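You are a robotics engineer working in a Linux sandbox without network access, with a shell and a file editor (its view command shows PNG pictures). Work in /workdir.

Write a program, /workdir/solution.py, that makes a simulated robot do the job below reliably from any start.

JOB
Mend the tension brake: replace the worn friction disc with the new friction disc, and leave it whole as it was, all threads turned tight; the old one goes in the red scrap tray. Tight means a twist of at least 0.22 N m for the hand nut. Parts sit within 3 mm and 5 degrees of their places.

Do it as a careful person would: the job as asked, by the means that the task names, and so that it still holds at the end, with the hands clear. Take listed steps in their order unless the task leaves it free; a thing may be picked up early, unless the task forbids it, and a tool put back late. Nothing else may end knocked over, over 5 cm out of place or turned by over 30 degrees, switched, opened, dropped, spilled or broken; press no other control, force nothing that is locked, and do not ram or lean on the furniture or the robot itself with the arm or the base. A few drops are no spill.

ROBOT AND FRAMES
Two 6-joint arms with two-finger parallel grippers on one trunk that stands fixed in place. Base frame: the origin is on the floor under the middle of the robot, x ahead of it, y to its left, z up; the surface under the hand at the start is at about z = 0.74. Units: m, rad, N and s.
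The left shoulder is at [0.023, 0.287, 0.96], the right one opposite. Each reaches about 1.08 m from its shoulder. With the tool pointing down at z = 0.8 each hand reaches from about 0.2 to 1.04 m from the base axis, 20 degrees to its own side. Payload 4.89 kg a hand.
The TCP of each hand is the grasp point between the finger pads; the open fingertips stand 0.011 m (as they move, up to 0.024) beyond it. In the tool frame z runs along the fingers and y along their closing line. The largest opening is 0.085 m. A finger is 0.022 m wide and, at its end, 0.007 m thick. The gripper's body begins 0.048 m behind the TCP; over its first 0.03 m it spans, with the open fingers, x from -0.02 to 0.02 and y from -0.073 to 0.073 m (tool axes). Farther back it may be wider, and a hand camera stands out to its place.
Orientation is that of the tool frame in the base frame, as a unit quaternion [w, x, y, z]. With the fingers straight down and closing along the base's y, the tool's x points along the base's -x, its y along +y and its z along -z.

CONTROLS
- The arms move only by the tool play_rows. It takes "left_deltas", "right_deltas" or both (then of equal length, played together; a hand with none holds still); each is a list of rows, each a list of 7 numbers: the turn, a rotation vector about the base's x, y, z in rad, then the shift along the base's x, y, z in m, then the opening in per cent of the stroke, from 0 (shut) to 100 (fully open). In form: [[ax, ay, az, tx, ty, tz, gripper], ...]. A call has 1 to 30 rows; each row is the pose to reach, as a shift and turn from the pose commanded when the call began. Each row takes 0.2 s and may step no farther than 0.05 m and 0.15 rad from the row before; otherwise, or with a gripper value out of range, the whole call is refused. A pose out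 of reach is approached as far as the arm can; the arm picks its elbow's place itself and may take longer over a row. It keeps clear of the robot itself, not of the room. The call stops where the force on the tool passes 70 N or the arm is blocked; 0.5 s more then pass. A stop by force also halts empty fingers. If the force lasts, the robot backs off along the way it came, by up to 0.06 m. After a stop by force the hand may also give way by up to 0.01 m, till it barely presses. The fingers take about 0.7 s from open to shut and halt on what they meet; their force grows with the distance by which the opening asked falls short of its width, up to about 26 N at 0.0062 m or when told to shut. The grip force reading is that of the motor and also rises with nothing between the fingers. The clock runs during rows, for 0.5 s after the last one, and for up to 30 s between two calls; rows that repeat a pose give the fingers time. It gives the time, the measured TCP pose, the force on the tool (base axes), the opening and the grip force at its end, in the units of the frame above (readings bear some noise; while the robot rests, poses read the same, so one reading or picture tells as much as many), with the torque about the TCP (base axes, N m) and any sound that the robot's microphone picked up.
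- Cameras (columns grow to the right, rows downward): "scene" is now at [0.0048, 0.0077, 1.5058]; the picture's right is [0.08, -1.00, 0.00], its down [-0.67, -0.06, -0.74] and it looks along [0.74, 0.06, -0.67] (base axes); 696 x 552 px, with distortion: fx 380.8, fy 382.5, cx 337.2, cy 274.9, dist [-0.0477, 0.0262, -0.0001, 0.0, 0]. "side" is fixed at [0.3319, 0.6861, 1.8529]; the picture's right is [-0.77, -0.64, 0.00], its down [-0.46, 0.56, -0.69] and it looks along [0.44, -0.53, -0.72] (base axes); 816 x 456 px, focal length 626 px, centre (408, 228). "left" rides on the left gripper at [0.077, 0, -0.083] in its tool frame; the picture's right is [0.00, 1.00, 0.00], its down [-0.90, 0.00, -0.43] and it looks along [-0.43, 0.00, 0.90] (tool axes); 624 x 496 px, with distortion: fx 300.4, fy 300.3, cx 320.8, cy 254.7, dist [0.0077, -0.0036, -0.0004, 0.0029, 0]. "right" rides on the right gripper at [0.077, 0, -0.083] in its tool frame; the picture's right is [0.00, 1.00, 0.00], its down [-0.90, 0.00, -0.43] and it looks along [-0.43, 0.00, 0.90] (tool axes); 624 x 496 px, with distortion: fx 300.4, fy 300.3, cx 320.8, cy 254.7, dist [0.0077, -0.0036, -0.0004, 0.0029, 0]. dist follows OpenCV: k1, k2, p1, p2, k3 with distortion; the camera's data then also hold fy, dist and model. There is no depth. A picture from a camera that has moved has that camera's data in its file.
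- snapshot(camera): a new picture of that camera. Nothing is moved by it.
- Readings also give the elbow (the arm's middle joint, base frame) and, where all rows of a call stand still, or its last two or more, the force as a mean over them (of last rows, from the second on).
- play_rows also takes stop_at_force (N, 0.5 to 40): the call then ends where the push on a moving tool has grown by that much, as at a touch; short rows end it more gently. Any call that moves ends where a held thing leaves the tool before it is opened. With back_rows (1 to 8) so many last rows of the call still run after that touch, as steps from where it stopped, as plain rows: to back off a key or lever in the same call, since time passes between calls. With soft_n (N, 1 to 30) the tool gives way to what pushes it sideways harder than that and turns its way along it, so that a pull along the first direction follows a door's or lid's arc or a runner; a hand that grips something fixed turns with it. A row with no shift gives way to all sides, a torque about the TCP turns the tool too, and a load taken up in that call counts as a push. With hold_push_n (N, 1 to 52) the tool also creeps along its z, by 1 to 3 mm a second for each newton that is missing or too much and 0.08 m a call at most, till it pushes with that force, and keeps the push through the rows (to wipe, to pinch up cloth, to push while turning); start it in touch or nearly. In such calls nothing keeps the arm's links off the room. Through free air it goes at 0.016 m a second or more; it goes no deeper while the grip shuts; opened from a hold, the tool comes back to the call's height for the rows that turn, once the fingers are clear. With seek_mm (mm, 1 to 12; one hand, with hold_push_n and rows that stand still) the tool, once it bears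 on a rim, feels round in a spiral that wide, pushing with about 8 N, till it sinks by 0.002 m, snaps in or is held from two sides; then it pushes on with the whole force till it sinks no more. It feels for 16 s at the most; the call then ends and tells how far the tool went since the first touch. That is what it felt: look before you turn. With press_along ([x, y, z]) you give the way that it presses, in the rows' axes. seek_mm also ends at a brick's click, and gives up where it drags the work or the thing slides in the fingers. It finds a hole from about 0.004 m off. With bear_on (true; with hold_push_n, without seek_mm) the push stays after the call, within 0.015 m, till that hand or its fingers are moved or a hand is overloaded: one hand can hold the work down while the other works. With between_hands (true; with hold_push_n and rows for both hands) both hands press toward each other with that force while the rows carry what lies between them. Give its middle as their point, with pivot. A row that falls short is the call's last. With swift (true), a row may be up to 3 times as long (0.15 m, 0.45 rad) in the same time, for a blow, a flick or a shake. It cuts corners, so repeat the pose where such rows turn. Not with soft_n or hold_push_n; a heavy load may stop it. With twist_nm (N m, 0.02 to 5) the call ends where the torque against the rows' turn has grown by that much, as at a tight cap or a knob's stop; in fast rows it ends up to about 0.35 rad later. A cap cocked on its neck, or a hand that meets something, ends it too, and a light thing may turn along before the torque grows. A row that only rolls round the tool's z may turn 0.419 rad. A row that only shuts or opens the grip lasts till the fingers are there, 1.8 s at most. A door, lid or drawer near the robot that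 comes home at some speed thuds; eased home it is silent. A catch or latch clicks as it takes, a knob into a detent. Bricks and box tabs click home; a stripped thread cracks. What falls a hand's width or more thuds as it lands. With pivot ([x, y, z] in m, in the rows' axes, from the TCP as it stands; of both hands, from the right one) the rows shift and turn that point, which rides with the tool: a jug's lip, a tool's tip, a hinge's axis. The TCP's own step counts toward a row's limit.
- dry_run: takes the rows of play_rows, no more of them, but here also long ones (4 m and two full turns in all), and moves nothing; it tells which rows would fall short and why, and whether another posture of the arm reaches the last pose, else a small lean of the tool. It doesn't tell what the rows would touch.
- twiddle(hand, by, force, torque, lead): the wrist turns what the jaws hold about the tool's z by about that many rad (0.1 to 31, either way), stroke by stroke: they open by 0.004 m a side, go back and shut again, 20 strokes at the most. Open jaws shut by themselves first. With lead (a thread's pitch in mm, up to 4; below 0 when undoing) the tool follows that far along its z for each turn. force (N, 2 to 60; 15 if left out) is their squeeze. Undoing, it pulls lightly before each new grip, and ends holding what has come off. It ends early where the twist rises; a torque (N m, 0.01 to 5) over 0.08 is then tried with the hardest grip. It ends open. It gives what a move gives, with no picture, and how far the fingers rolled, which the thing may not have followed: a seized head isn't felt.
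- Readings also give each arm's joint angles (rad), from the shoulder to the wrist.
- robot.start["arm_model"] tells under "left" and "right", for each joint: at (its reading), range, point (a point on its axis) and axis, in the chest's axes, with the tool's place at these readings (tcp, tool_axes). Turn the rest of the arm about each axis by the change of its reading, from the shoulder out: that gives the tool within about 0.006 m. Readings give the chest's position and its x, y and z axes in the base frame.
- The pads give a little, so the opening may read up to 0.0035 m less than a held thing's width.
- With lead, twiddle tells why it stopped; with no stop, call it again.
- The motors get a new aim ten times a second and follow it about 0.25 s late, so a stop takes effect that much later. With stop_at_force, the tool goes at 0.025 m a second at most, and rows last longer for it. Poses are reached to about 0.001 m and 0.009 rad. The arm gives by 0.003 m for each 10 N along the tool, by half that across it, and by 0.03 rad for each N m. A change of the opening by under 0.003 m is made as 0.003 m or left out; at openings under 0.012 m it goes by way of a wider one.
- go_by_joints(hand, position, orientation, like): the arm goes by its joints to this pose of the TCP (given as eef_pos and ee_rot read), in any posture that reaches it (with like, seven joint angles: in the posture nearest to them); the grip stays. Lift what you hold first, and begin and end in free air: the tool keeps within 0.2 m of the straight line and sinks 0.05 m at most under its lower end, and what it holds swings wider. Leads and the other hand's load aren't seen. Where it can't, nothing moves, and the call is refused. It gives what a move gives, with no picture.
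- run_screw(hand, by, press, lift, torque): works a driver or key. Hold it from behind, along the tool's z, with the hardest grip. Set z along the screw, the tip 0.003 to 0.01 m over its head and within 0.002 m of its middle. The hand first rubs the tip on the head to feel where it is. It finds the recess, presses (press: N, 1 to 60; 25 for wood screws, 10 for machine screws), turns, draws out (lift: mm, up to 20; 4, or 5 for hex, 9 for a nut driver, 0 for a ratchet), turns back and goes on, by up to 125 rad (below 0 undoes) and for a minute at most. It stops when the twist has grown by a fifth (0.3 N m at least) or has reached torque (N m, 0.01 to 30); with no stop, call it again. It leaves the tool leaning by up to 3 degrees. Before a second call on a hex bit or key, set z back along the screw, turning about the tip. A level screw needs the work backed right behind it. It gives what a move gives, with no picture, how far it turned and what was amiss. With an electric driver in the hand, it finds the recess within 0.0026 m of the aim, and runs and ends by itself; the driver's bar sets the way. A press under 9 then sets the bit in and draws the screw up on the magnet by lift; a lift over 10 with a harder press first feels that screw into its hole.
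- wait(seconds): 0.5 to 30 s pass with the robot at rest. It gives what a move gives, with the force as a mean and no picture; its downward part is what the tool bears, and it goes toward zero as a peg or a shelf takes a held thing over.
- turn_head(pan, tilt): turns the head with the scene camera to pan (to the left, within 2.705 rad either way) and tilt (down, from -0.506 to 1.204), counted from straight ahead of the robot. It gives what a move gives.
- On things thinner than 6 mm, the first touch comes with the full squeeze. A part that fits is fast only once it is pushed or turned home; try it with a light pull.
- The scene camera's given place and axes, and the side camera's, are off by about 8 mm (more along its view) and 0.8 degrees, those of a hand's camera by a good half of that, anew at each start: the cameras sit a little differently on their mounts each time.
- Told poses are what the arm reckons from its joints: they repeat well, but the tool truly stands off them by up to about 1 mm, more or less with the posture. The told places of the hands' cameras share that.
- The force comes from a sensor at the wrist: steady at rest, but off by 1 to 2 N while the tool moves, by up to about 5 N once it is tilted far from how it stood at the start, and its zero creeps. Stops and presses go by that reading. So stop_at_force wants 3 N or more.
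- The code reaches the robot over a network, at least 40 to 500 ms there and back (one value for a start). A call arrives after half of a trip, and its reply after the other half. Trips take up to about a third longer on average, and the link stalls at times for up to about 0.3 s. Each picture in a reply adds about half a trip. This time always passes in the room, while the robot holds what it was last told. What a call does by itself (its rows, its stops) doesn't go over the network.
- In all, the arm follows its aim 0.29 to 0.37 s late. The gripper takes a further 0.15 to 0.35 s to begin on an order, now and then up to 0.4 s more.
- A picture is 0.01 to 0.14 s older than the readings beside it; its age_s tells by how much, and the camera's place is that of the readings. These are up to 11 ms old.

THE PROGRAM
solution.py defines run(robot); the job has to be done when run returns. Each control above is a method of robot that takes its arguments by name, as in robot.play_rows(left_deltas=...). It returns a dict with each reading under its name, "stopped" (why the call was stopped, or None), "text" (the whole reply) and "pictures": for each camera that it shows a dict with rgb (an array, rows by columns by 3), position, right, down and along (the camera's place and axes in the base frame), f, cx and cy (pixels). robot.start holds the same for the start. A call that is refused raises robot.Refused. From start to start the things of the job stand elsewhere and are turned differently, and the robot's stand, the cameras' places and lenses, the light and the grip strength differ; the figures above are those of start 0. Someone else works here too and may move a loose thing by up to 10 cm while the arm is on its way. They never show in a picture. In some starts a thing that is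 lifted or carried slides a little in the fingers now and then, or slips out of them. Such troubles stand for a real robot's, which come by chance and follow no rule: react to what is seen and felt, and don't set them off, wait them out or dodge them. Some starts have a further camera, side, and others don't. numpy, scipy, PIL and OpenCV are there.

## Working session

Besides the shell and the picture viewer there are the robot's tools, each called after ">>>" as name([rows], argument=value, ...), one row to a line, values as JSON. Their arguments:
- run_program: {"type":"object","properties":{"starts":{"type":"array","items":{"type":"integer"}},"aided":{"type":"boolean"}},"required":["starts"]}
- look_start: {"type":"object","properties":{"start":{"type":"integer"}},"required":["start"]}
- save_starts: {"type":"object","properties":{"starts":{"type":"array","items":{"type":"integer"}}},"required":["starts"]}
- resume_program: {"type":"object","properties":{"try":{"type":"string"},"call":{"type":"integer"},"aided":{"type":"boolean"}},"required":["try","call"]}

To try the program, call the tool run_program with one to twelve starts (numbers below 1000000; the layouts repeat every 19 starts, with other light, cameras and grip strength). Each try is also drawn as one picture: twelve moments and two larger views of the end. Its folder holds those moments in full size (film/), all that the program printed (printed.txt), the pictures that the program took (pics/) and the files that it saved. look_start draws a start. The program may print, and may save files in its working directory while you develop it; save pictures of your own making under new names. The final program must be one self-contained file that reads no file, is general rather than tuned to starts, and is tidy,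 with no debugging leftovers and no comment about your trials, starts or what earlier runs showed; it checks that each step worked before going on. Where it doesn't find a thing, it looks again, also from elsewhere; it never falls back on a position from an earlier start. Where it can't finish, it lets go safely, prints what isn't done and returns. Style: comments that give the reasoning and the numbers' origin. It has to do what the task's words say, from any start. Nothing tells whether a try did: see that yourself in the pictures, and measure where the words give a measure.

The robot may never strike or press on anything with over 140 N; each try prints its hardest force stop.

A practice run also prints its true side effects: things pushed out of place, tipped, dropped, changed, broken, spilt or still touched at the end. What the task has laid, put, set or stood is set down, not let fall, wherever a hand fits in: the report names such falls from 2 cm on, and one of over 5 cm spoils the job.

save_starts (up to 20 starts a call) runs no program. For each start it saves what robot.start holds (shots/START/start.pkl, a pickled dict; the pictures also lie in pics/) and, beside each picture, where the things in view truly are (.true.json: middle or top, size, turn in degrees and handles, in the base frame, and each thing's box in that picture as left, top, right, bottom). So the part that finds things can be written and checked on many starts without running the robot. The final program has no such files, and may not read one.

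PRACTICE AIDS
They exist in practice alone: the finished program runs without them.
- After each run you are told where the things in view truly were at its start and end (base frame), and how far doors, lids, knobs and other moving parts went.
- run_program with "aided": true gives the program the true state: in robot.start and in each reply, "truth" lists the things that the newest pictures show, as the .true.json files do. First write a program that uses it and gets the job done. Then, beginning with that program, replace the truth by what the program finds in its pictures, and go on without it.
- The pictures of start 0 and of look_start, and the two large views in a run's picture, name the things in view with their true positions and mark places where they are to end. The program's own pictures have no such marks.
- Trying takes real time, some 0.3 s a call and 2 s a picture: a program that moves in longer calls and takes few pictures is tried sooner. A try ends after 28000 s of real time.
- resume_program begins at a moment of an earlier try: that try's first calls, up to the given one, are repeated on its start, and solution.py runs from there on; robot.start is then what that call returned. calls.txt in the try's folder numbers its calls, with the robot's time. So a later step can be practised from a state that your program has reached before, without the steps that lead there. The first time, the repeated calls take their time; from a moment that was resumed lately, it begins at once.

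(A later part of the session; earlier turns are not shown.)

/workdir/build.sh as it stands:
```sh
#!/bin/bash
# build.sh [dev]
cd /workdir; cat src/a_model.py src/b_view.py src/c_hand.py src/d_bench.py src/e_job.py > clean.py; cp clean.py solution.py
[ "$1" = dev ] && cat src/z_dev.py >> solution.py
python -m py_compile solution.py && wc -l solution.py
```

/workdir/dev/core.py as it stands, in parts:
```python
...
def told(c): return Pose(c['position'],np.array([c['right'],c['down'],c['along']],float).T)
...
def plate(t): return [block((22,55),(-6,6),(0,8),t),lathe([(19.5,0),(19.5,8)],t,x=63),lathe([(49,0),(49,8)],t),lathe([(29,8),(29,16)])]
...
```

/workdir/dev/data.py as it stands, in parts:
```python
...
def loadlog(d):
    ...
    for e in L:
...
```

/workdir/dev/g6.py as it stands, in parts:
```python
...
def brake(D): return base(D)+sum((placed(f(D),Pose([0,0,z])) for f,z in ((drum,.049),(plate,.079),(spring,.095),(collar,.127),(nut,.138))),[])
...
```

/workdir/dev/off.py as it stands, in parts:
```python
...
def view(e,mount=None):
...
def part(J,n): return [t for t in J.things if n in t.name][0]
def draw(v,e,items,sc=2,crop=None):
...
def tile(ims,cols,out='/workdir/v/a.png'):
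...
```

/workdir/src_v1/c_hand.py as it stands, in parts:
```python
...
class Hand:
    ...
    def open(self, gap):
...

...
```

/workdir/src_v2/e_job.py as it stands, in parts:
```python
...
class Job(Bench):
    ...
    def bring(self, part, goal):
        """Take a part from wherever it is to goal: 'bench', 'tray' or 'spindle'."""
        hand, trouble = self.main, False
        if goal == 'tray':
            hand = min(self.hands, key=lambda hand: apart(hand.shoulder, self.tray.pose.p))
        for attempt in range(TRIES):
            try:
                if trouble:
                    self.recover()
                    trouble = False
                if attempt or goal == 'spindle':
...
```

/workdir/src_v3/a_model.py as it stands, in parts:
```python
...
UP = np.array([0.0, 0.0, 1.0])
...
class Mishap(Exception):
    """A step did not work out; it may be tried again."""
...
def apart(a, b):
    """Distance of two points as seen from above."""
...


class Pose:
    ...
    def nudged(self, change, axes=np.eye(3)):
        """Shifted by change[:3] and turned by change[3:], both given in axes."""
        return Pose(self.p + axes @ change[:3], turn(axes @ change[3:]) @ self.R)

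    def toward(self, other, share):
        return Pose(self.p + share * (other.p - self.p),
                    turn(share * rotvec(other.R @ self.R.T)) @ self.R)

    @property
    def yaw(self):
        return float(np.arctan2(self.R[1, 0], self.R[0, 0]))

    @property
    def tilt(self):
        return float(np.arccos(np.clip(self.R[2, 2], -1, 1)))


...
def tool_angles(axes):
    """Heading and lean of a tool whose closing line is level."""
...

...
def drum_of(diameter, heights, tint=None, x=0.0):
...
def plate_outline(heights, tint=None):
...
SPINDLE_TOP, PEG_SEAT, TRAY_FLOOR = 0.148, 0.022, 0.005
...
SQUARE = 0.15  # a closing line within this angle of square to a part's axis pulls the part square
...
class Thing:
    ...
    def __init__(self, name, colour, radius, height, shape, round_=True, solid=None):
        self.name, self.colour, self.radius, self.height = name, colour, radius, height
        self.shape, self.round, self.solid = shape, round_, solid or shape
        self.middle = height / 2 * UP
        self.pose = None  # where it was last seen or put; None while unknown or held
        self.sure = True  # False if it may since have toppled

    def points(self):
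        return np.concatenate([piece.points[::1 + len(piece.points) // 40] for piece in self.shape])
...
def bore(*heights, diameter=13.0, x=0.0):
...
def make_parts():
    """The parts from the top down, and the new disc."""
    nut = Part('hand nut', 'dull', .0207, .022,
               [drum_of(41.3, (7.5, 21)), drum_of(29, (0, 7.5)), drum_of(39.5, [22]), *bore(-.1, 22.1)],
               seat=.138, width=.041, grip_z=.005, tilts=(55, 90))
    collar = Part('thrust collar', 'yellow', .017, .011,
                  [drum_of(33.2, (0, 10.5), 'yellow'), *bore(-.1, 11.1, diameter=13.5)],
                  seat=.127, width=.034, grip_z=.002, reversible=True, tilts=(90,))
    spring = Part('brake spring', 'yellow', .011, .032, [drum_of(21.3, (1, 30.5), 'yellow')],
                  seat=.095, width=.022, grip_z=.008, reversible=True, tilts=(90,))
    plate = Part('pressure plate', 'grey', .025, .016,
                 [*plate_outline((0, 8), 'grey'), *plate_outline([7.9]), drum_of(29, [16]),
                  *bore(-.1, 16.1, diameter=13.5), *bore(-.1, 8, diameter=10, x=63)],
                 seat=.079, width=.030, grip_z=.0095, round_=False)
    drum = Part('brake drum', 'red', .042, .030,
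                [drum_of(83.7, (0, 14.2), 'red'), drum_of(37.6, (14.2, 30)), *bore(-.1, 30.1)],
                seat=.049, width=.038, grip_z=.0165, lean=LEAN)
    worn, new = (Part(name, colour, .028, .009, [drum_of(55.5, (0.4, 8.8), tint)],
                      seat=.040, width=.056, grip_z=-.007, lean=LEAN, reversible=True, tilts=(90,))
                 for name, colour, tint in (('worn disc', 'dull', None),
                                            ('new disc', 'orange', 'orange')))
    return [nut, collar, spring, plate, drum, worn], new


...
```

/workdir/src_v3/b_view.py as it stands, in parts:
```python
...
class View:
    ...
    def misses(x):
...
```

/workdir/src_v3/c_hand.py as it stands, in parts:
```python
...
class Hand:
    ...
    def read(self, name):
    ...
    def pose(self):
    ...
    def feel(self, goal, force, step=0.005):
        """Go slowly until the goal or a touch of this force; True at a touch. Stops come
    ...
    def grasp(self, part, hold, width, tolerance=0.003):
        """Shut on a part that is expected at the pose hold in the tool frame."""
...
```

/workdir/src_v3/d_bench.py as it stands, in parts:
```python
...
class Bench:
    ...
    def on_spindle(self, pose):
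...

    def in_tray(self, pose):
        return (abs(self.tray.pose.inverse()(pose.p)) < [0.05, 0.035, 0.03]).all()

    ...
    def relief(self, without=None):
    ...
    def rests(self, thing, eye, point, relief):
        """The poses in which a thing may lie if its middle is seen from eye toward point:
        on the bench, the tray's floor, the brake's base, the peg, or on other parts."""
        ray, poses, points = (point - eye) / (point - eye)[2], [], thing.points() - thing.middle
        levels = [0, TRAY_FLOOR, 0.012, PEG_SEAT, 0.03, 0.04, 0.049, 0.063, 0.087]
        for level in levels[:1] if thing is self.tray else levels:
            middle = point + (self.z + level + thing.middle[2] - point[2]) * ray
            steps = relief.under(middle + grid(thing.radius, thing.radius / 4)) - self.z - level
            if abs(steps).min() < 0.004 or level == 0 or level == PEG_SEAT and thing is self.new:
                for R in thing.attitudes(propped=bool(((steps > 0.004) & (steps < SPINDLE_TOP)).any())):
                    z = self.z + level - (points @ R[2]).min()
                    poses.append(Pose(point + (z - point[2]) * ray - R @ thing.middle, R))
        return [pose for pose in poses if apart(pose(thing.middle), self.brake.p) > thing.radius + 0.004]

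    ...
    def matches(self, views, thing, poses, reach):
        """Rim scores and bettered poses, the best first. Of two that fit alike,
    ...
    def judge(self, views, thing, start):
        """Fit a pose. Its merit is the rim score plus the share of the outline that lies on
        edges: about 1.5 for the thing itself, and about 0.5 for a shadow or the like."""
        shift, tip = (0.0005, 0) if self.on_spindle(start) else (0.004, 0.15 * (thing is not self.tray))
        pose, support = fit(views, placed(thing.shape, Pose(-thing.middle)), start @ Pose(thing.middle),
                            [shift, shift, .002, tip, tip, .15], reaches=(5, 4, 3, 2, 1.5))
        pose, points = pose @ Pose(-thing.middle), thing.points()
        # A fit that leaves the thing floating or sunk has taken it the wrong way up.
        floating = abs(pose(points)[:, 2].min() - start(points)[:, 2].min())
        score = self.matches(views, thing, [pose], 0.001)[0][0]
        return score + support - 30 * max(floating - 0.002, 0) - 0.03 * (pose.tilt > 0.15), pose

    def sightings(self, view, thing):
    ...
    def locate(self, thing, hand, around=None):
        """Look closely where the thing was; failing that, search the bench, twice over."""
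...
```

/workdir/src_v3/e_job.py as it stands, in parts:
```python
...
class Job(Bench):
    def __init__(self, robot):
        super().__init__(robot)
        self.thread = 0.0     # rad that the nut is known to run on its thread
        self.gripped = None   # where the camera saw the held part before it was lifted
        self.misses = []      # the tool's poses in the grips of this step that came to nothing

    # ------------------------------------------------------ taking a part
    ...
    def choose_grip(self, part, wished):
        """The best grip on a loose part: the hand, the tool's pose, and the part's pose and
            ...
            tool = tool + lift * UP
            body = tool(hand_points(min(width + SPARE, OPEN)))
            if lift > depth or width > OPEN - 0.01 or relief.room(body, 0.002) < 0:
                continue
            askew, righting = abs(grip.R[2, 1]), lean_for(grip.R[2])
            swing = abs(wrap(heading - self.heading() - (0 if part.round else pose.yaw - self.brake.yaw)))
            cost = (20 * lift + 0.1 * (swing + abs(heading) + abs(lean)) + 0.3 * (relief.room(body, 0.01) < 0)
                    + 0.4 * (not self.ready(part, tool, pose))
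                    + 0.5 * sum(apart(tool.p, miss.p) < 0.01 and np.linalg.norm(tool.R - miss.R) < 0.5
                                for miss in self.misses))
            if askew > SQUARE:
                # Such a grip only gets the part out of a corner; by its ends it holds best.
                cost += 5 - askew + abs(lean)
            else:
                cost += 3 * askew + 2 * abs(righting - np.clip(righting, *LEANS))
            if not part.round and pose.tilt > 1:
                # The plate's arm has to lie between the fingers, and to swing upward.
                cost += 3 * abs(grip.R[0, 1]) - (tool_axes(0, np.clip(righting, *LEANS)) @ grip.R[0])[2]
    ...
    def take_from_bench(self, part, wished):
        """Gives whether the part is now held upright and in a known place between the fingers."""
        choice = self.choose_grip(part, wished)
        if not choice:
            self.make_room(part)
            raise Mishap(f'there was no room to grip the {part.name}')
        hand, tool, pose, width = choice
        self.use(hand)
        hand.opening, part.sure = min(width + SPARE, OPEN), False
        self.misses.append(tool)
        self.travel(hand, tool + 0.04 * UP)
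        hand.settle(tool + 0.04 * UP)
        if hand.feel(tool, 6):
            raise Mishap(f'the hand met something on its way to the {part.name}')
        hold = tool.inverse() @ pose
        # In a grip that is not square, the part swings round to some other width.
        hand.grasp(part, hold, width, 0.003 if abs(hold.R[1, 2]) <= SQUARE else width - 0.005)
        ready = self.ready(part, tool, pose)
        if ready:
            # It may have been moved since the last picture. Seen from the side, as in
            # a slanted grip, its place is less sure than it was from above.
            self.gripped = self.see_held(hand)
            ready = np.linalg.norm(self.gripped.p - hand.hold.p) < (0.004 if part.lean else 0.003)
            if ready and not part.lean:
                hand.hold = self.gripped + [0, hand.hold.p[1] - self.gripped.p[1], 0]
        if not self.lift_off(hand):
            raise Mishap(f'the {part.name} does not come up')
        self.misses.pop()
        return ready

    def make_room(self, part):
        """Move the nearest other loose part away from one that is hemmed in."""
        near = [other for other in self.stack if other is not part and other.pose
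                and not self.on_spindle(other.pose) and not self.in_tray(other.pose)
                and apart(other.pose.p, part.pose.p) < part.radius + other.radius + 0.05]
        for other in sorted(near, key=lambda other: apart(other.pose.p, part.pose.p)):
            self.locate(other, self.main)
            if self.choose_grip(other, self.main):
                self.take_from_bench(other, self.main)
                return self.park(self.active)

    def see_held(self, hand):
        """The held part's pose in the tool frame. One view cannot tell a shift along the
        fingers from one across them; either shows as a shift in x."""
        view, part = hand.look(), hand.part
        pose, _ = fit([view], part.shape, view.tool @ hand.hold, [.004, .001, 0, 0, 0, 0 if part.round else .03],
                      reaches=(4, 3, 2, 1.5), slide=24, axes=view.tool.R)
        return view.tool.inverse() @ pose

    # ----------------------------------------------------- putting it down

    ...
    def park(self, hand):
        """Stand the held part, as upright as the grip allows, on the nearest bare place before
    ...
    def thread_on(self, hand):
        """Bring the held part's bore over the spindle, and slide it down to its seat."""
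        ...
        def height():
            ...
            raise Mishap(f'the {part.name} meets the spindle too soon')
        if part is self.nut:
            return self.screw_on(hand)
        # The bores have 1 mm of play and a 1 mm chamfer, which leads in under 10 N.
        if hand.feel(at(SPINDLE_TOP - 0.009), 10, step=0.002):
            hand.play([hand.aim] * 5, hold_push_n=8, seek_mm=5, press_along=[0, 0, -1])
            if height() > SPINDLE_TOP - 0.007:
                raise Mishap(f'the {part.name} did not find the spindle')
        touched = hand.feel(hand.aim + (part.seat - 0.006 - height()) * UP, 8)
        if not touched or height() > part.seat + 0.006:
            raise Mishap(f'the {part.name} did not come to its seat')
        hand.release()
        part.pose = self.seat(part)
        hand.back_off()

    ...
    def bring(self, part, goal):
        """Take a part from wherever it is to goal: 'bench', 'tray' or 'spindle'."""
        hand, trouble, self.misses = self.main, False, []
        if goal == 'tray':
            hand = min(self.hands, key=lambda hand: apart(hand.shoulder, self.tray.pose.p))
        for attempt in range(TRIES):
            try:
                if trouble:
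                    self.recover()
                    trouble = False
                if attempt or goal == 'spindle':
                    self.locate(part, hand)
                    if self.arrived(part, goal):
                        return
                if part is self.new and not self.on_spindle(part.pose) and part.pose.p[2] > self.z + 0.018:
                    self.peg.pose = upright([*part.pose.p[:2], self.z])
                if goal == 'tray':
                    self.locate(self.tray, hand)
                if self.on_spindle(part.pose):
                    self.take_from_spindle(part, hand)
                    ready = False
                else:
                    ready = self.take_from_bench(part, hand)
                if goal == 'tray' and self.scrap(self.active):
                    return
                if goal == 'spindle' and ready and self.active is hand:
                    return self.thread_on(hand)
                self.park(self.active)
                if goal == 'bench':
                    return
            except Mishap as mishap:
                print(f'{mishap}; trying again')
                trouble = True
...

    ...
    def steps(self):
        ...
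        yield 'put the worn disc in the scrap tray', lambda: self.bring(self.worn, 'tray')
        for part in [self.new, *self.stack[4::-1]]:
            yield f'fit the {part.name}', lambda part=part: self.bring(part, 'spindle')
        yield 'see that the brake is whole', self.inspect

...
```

```bash
cd /workdir && python - <<'E'
from dev.ed import *
p='src/e_job.py'; s=open(p).read()
s=cut(s,'    def make_room(self, part):','    def see_held','''    def make_room(self, part):
        """Clear other parts away from one that is hemmed in, until it can be gripped:
        the nearest loose ones, then those that overhang it on the spindle."""
        near = [other for other in [*self.stack, self.new] if other is not part and other.pose
                and not self.in_tray(other.pose)
                and apart(other.pose.p, part.pose.p) < part.radius + other.radius + 0.06]
        loose = [other for other in near if not self.on_spindle(other.pose)]
        for other in sorted(loose, key=lambda other: apart(other.pose.p, part.pose.p)):
            self.locate(other, self.main)
            if self.choose_grip(other, self.main):
                self.take_from_bench(other, self.main)
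                self.park(self.active)
                if self.choose_grip(part, self.main):
                    return
        if apart(part.pose.p, self.brake.p) < 0.12:
            for other in [*self.stack, self.new]:
                if self.fitted(other) and not self.choose_grip(part, self.main):
                    self.bring(other, 'bench')

''')
s=sub(s,'''        touched = hand.feel(hand.aim + (part.seat - 0.006 - height()) * UP, 8)
        if not touched or height() > part.seat + 0.006:
            raise Mishap(f'the {part.name} did not come to its seat')
''','''        # A bore may catch on the thread for a moment, which reads as a touch too.
        for _ in range(3):
            touched = hand.feel(hand.aim + (part.seat - 0.006 - height()) * UP, 8)
            if touched and height() < part.seat + 0.006:
                break
        else:
            raise Mishap(f'the {part.name} did not come to its seat')
''')
s=sub(s,'''        hand, trouble, self.misses = self.main, False, []
        if goal == 'tray':
''','''        if goal == 'bench' and not self.fitted(part):
            return
        hand, trouble, self.misses = self.main, False, []
        below = self.order[:self.order.index(part)] if goal == 'spindle' else []
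        if goal == 'tray':
''')
s=sub(s,"                if attempt or goal == 'spindle':\n","                if attempt or not self.fitted(part):\n")
s=sub(s,"                if self.on_spindle(part.pose):\n                    self.take_from_spindle","                if self.fitted(part):\n                    self.take_from_spindle")
s=sub(s,"if part is self.new and not self.on_spindle(part.pose) and part.pose.p[2] > self.z + 0.018:","if part is self.new and not self.fitted(part) and part.pose.p[2] > self.z + 0.018:")
s=sub(s,'''                if goal == 'spindle' and ready and self.active is hand:
                    return self.thread_on(hand)
                self.park(self.active)
                if goal == 'bench':
                    return
''','''                # Parts that came off again to make room have to go back first.
                missing = [other for other in below if not self.fitted(other)]
                if goal == 'spindle' and ready and self.active is hand and not missing:
                    return self.thread_on(hand)
                self.park(self.active)
                if goal == 'bench':
                    return
                for other in missing:
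                    self.bring(other, 'spindle')
''')
s=sub(s,"        for part in [self.new, *self.stack[4::-1]]:\n","        for part in self.order:\n")
s=sub(s,"        self.thread = 0.0     #","        self.order = [self.new, *self.stack[4::-1]]  # of the mended stack, from below\n        self.thread = 0.0     #")
s=sub(s,'''        hand.grasp(part, hold, width, 0.003 if abs(hold.R[1, 2]) <= SQUARE else width - 0.005)
''','''        hand.grasp(part, hold, width, 0.003 if abs(hold.R[1, 2]) <= SQUARE else width - 0.005)
''')
open(p,'w').write(s)
p='src/d_bench.py'; s=open(p).read()
s=sub(s,'''    def in_tray(self, pose):''','''    def fitted(self, part):
        return bool(part.pose) and self.on_spindle(part.pose)

    def in_tray(self, pose):''')
s=sub(s,"            if abs(steps).min() < 0.004 or level == 0 or level == PEG_SEAT and thing is self.new:\n",
"            # Off the bench it only stays put if about a quarter of it is borne.\n            if (abs(steps) < 0.004).mean() > 0.2 or level == 0 or level == PEG_SEAT and thing is self.new:\n")
open(p,'w').write(s)
E
./build.sh dev; python -m dev.sv 020_start31 plate 13 22; python - <<'E'
from dev.off import *
L=loadlog('runs/020_start28'); e=L[-1]; J=job(e); c=part(J,'collar'); print(e['tag'],c.pose.p,c.pose.tilt)
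J.main=J.hands[0]
for o in [None,'spring','plate','drum','new']:
    if o: part(J,o).pose=None
    g=J.choose_grip(c,J.main); print(o,g and (g[0].side,np.degrees(tool_angles(g[1].R))))
E
```

```text
1511 solution.py
13 survey truth ([560.0, -66.0, 748.0], 180, -143.0) [([581, -49, 748], 0.0)]
14   guess [581. -50. 748.] 0.0 -> (array([579.6, -51.1, 755.2]), 1, -139) truth ([560.0, -66.0, 748.0], 180, -143.0)
17   guess [583. -52. 748.] 0.0 -> (array([578.4, -51.1, 756. ]), 3, -142) truth ([560.0, -66.0, 748.0], 180, -143.0)
20   guess [582. -52. 748.] 0.0 -> (array([579.8, -51.2, 755.1]), 1, -143) truth ([560.0, -66.0, 748.0], 180, -143.0)
collar>spi/locate/close_up/look_at/look [ 0.8 -0.1  0.8] 0.0
None None
spring None
plate None
drum ('right', array([-85., -60.]))
new ('right', array([85., 40.]))
```

```bash
cd /workdir && python - <<'E'
from dev.off import *
L=loadlog('runs/020_start31'); eye=view(L[13]).told.p; J=job(L[14]); t=J.plate; vs=[view(L[14]),view(L[15])]
rel=J.relief(t); R=J.rests(t,eye,t.pose(t.middle),rel); print(len(R))
S=J.matches(vs,t,R,0.012)
for k,(sc,p) in enumerate(S[:16]):
    m,q=J.judge(vs,t,p); print(k,round(sc,2),p(t.middle)*1e3,round(np.degrees(p.tilt)),round(np.degrees(p.yaw)),'->',round(m,2),q(t.middle)*1e3,round(np.degrees(q.tilt)),round(J.matches(vs,t,[q],.001)[0][0],2))
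E
```

```text
120
0 0.73 [581.  -51.7 748.4] 180 -144 -> 0.97 [579.5 -51.1 747.8] 179 0.74
1 0.66 [578.4 -49.1 748.4] 180 -138 -> 0.97 [579.5 -51.2 747.8] 179 0.74
2 0.56 [585.6 -51.1 748.4] 0 -132 -> 0.76 [581.1 -50.9 751.8] 5 0.61
3 0.53 [586.1 -51.7 748.4] 0 -138 -> 0.97 [579.6 -51.1 755.2] 1 0.82
4 0.53 [583.4 -52.  748.4] 0 -144 -> 0.96 [580.4 -50.5 752.6] 4 0.74
5 0.49 [577.6 -49.1 748.4] 180 -132 -> 0.6 [579.2 -51.3 748.1] 179 0.44
6 0.45 [586.1 -51.7 748.4] 0 -150 -> 0.72 [581.9 -50.9 751.4] 5 0.56
7 0.44 [582.7 -48.9 748.4] 0 -126 -> 0.66 [580.4 -50.8 750.5] 11 0.59
8 0.46 [583.2 -54.2 748.4] 180 -150 -> 0.97 [579.5 -51.1 747.8] 179 0.74
9 0.46 [578.1 -51.1 748.4] 180 -6 -> 0.65 [579.3 -51.2 747.9] 180 0.45
10 0.46 [578.1 -51.1 748.4] 180 0 -> 0.64 [579.3 -51.2 747.9] 179 0.46
11 0.46 [578.4 -50.8 748.4] 180 12 -> 0.64 [579.3 -51.2 747.9] 180 0.45
12 0.45 [578.4 -50.8 748.4] 180 -12 -> 0.64 [579.4 -51.2 747.9] 180 0.45
13 0.45 [578.4 -51.7 748.4] 180 18 -> 0.63 [579.3 -51.2 747.9] 180 0.45
14 0.45 [578.4 -50.8 748.4] 180 6 -> 0.64 [579.3 -51.3 747.9] 179 0.45
15 0.41 [585.3 -50.8 748.4] 0 -120 -> 0.5 [579.4 -51.1 755.7] 0 0.43
```

```bash
cd /workdir && python - <<'E'
from dev.off import *
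L=loadlog('runs/020_start31'); eye=view(L[13]).told.p; J=job(L[14]); t=J.plate; vs=[view(L[14]),view(L[15])]
rel=J.relief(t); R=J.rests(t,eye,t.pose(t.middle),rel)
S=J.matches(vs,t,R,0.012); ims=[]
for k in (0,3):
    m,q=J.judge(vs,t,S[k][1])
    for v,e in zip(vs,L[14:16]): ims.append(draw(v,e,[(t.shape,q,(255,0,0))],sc=3,crop=90))
tile(ims,4)
for i in (53,54,55):
    e=L[i]; J=job(e); print(J.judge([view(e)],J.plate,J.plate.pose)[0])
E
```

```text
0.32795962208449236
1.5743620842282788
1.4278675677248838
```

View /workdir/v/a.png

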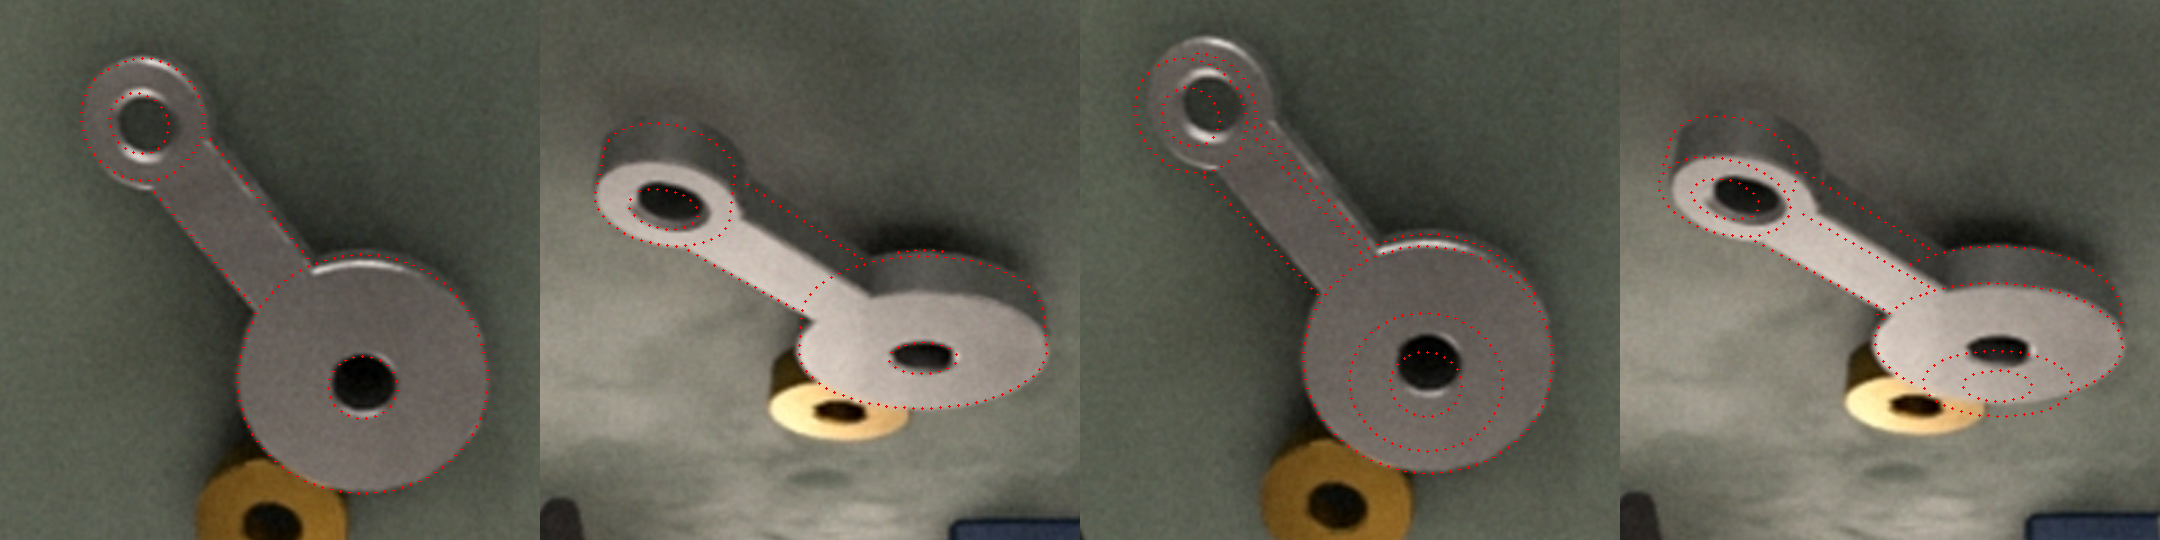

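```bash
cd /workdir && python - <<'E'
from dev.ed import *
p='src/a_model.py'; s=open(p).read()
s=sub(s,"""                 [*plate_outline((0, 8), 'grey'), *plate_outline([7.9]), drum_of(29, [16]),
                  *bore(-.1, 16.1, diameter=13.5), *bore(-.1, 8, diameter=10, x=63)],""",
"""                 [*plate_outline((0, 8), 'grey'), *plate_outline([.1]), *plate_outline([7.9]),
                  drum_of(29, [16]), *bore(-.1, 16.1, diameter=13.5), *bore(-.1, 8, diameter=10, x=63)],""")
s=sub(s,"""        self.sure = True  # False if it may since have toppled
""","""        self.sure = True  # False if it may since have toppled
        self.misses = []  # the tool's pose and its own in grips that came to nothing
""")
s=sub(s,"""    @property
    def yaw(self):""","""    def like(self, other, distance):
        return np.linalg.norm(self.p - other.p) < distance and np.linalg.norm(self.R - other.R) < 0.5

    @property
    def yaw(self):""")
open(p,'w').write(s)
p='src/d_bench.py'; s=open(p).read()
s=sub(s,"""        return score + support - 30 * max(floating - 0.002, 0) - 0.03 * (pose.tilt > 0.15), pose
""","""        doubt = 0.03 * (pose.tilt > 0.15) + 0.05 * sum(pose.like(missed, 0.003) for _, missed in thing.misses)
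        return score + support - 40 * max(floating - 0.002, 0) - doubt, pose
""")
open(p,'w').write(s)
p='src/e_job.py'; s=open(p).read()
s=sub(s,"        self.misses = []      # the tool's poses in the grips of this step that came to nothing\n","")
s=sub(s,"""                    + 0.5 * sum(apart(tool.p, miss.p) < 0.01 and np.linalg.norm(tool.R - miss.R) < 0.5
                                for miss in self.misses))""","""                    + 0.5 * sum(tool.like(missed, 0.01) for missed, _ in part.misses))""")
s=sub(s,"self.misses.append(tool)","part.misses.append((tool, part.pose))")
s=sub(s,"self.misses.pop()","part.misses = []")
s=sub(s,"hand, trouble, self.misses = self.main, False, []","hand, trouble = self.main, False")
open(p,'w').write(s)
E
./build.sh dev; python -m dev.sv 020_start31 plate 13 22; (time python -m dev.t12 019 020) 2>&1 | tail -4; python -m dev.t13 | cut -c1-200
```

```text
1514 solution.py
13 survey truth ([560.0, -66.0, 748.0], 180, -143.0) [([581, -49, 748], 0.0)]
14   guess [581. -50. 748.] 0.0 -> (array([579.3, -51.1, 747.9]), 179, -143) truth ([560.0, -66.0, 748.0], 180, -143.0)
17   guess [583. -52. 748.] 0.0 -> (array([578.5, -51.1, 748.7]), 177, -144) truth ([560.0, -66.0, 748.0], 180, -143.0)
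20   guess [582. -52. 748.] 0.0 -> (array([579.8, -51.1, 747.5]), 178, -143) truth ([560.0, -66.0, 748.0], 180, -143.0)

real	8m4.155s
user	15m29.153s
sys	0m1.612s
019_start19 32 brake drum 1.83 [0.3, 0.2, -0.3] 0 0 0.5
019_start27 28 brake drum 1.83 [0.8, -0.2, 1.0] 0 0 2.7
020_start42 18 brake drum 1.84 [0.2, -0.4, 0.1] 0 0 2.3
019_start31 32 brake spring 1.29 [0.9, -0.4, 0.4] 88 90 1.5
019_start30 41 brake spring 1.83 [-0.3, 1.8, 1.3] 89 90 1.4
019_start19 17 brake spring 1.88 [1.0, -0.4, -0.3] 0 0 1.5
019_start33 21 hand nut 1.13 [-0.2, -0.5, 1.4] 43 40 3.9
019_start33 14 hand nut 1.21 [-0.3, -0.6, 1.5] 43 40 3.9
019_start33 26 hand nut 1.23 [-0.2, -0.4, 1.8] 43 40 4.5
019_start27 14 hand nut 1.32 [1.5, -0.1, 0.9] 92 90 5.8
019_start28 62 hand nut 1.38 [0.7, -0.2, -0.3] 0 0 2.9
019_start30 14 hand nut 1.44 [0.9, 1.6, 0.1] 179 180 2.8
019_start40 19 hand nut 1.47 [0.6, 0.4, -0.4] 0 0 2.5
020_start15 14 hand nut 1.47 [-0.0, 0.5, -0.1] 0 0 2.9
019_start15 38 hand nut 1.49 [0.4, 0.3, -0.0] 0 0 4.1
019_start40 14 hand nut 1.49 [0.8, 0.4, -0.4] 0 0 2.9
019_start15 14 hand nut 1.51 [0.1, 0.5, -0.0] 0 0 4.3
019_start40 24 hand nut 1.51 [1.1, 0.3, -0.4] 0 0 2.6
019_start30 50 hand nut 1.53 [-0.3, 1.3, 0.0] 90 90 2.9
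019_start15 24 hand nut 1.55 [0.4, 0.4, -0.0] 0 0 4.2
019_start15 31 hand nut 1.55 [0.5, 0.3, -0.0] 0 0 4.1
019_start27 17 hand nut 1.59 [0.2, -0.6, 1.0] 0 0 3.2
019_start15 21 hand nut 1.63 [0.3, 0.6, -0.0] 0 0 4.5
020_start33 41 hand nut 1.66 [0.8, -0.9, 0.7] 0 0 2.9
020_start20 39 hand nut 1.68 [0.4, 0.0, 0.5] 0 0 3.0
019_start16 14 hand nut 1.7 [1.0, -0.1, 0.6] 0 0 3.2
020_start42 43 hand nut 1.73 [-0.0, 0.3, 0.1] 0 0 2.7
020_start20 35 hand nut 1.75 [0.4, 0.1, 0.5] 0 0 2.7
020_start46 14 hand nut 1.76 [0.3, -0.9, 0.8] 0 0 3.0
019_start28 22 new disc 1.74 [0.9, 1.0, -0.8] 0 180 1.7
019_start30 25 new disc 1.78 [0.4, 0.9, 0.3] 0 0 1.7
019_start31 18 new disc 1.83 [0.4, 0.6, 0.0] 13 13 1.5
019_start19 25 new disc 1.86 [1.2, 0.4, -0.6] 14 14 1.6
020_start33 14 pressure plate 0 None None 0 8.5
019_start32 18 pressure plate 1.17 [-0.6, -0.2, 0.2] 0 0 8.7
020_start33 17 pressure plate 1.25 [0.5, -1.4, 0.7] 0 0 8.9
020_start31 14 pressure plate 1.26 [0.2, 0.5, -0.1] 179 180 9.0
020_start31 17 pressure plate 1.27 [-0.7, 0.5, 0.7] 177 180 9.4
020_start31 26 pressure plate 1.27 [-0.2, 0.3, 0.1] 177 180 9.2
020_start31 20 pressure plate 1.28 [0.6, 0.4, -0.5] 178 180 9.2
020_start31 23 pressure plate 1.28 [0.4, 0.2, -0.0] 178 180 9.1
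019_start28 44 pressure plate 1.31 [1.2, 0.1, -0.3] 0 0 8.5
020_start42 14 pressure plate 1.31 [0.5, 0.3, 0.1] 0 0 8.0
019_start28 14 pressure plate 1.32 [1.3, -0.0, -0.3] 0 0 9.1
019_start33 29 pressure plate 1.33 [1.5, -1.4, -0.1] 179 180 8.2
020_start28 14 pressure plate 1.34 [0.4, -0.1, -0.4] 0 0 8.6
020_start45 23 pressure plate 1.42 [-1.4, -1.0, 0.6] 0 0 8.3
020_start28 37 thrust collar 1.31 [1.8, -0.1, -2.1] 0 180 3.1
019_start20 19 thrust collar 1.52 [0.7, 0.8, 0.8] 0 0 1.8
019_start20 28 thrust collar 1.55 [0.7, 0.5, 0.8] 0 0 1.9
019_start20 25 thrust collar 1.57 [0.8, 0.6, 0.8] 0 0 2.4
020_start42 38 thrust collar 1.59 [-0.2, 0.1, 0.6] 0 0 1.9
019_start28 54 thrust collar 1.62 [0.9, 0.5, -0.8] 90 90 1.8
019_start30 17 thrust collar 1.62 [0.4, 1.3, 0.3] 0 0 2.0
019_start20 14 thrust collar 1.63 [0.6, 0.6, 0.8] 0 0 2.0
019_start20 22 thrust collar 1.63 [0.6, 0.1, 0.8] 0 0 1.8
019_start27 48 thrust collar 1.65 [0.9, -0.5, 1.5] 0 0 2.0
019_start32 38 thrust collar 1.66 [0.5, -0.5, 0.7] 0 0 1.8
020_start43 14 thrust collar 1.67 [0.7, -0.3, 0.6] 0 0 1.9
020_start20 14 thrust collar 1.68 [0.4, -0.0, 1.0] 0 0 1.8
019_start32 14 thrust collar 1.69 [-0.1, -0.0, 0.7] 0 0 2.1
020_start46 18 thrust collar 1.7 [0.2, -0.3, 1.3] 0 0 1.9
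019_start40 28 thrust collar 1.72 [1.0, 0.3, 0.1] 0 0 1.6
020_start16 15 worn disc 1.89 [-0.6, 1.2, 1.1] 0 180 1.5
019_start16 27 worn disc 1.98 [-0.7, 0.5, 1.1] 0 180 1.7
019_start16 30 worn disc 1.98 [-0.7, 0.5, 1.1] 0 180 1.6
019_start16 33 worn disc 1.98 [-0.8, 0.7, 1.1] 0 180 1.7
019_start16 24 worn disc 2.0 [-0.7, 0.4, 1.1] 0 180 1.6
false 28
   020_start16 32 brake spring 1.89 [681.0, 123.0, 741.0] 0 None 1.5
   019_start16 19 worn disc 1.72 [767.0, -96.0, 741.0] 0 None 1.7
   019_start19 14 hand nut 1.6 [676.0, -4.0, 761.0] 179 False 3.1
   019_start15 16 hand nut 0 None None 0 2.5
   019_start15 18 hand nut 0 None None 0 2.4
   019_start15 26 hand nut 0 None None 0 2.2
   019_start16 41 worn disc 0 None None 180 1.4
   019_start16 43 worn disc 0 None None 180 1.4
   019_start28 64 hand nut 0 None None 0 2.2
   019_start28 66 hand nut 0 None None 0 2.3
brake drum 3 true [1.92, 1.95, 1.96] rank [3, 0, 0, 0] false [0.81] cpu 2.0
brake spring 11 true [1.84, 1.84, 1.94, 2.0] rank [3, 1, 0, 0] false [2.0, 1.25, 1.25, 1.2, 1.0, 1.0, 1.0, 0.98, 0.97, 0.95, 0.91] cpu 1.1
hand nut 44 true [1.09, np.float64(1.35), np.float64(1.37), 1.39, 1.49, np.float64(1.56), np.float64(1.59), np.float64(1.6), np.float64(1.6), np.float64(1.61), np.float64(1.62), 1.63] rank [21, 1, 1, 
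new disc 4 true [np.float64(0.97), np.float64(1.81), np.float64(1.88)] rank [3, 0, 0, 0] false [np.float64(1.96)] cpu 0.4
pressure plate 14 true [np.float64(1.1), np.float64(1.57), 1.58, np.float64(1.59), 1.6, np.float64(1.65), np.float64(1.69), np.float64(1.69), np.float64(1.7), np.float64(1.72)] rank [10, 0, 0, 0] fals
thrust collar 18 true [1.3, 1.55, np.float64(1.64), 1.65, 1.68, 1.7, np.float64(1.73), 1.74, np.float64(1.75), 1.77, np.float64(1.86), np.float64(1.87)] rank [14, 0, 0, 0] false [1.02] cpu 0.9
worn disc 9 true [np.float64(1.88), 1.99, 2.0, 2.0, 2.0, 2.0] rank [6, 0, 0, 0] false [2.0, 1.73, 1.32, 1.16, np.float64(1.06), np.float64(1.04), 1.03, np.float64(1.01), 1.01, np.float64(1.0), 1.0, 0.
```

```bash
cd /workdir && sed -i "s/^FAULTS = .*/FAULTS = {}/" src/z_dev.py && ./build.sh dev
```

```text
1514 solution.py
```

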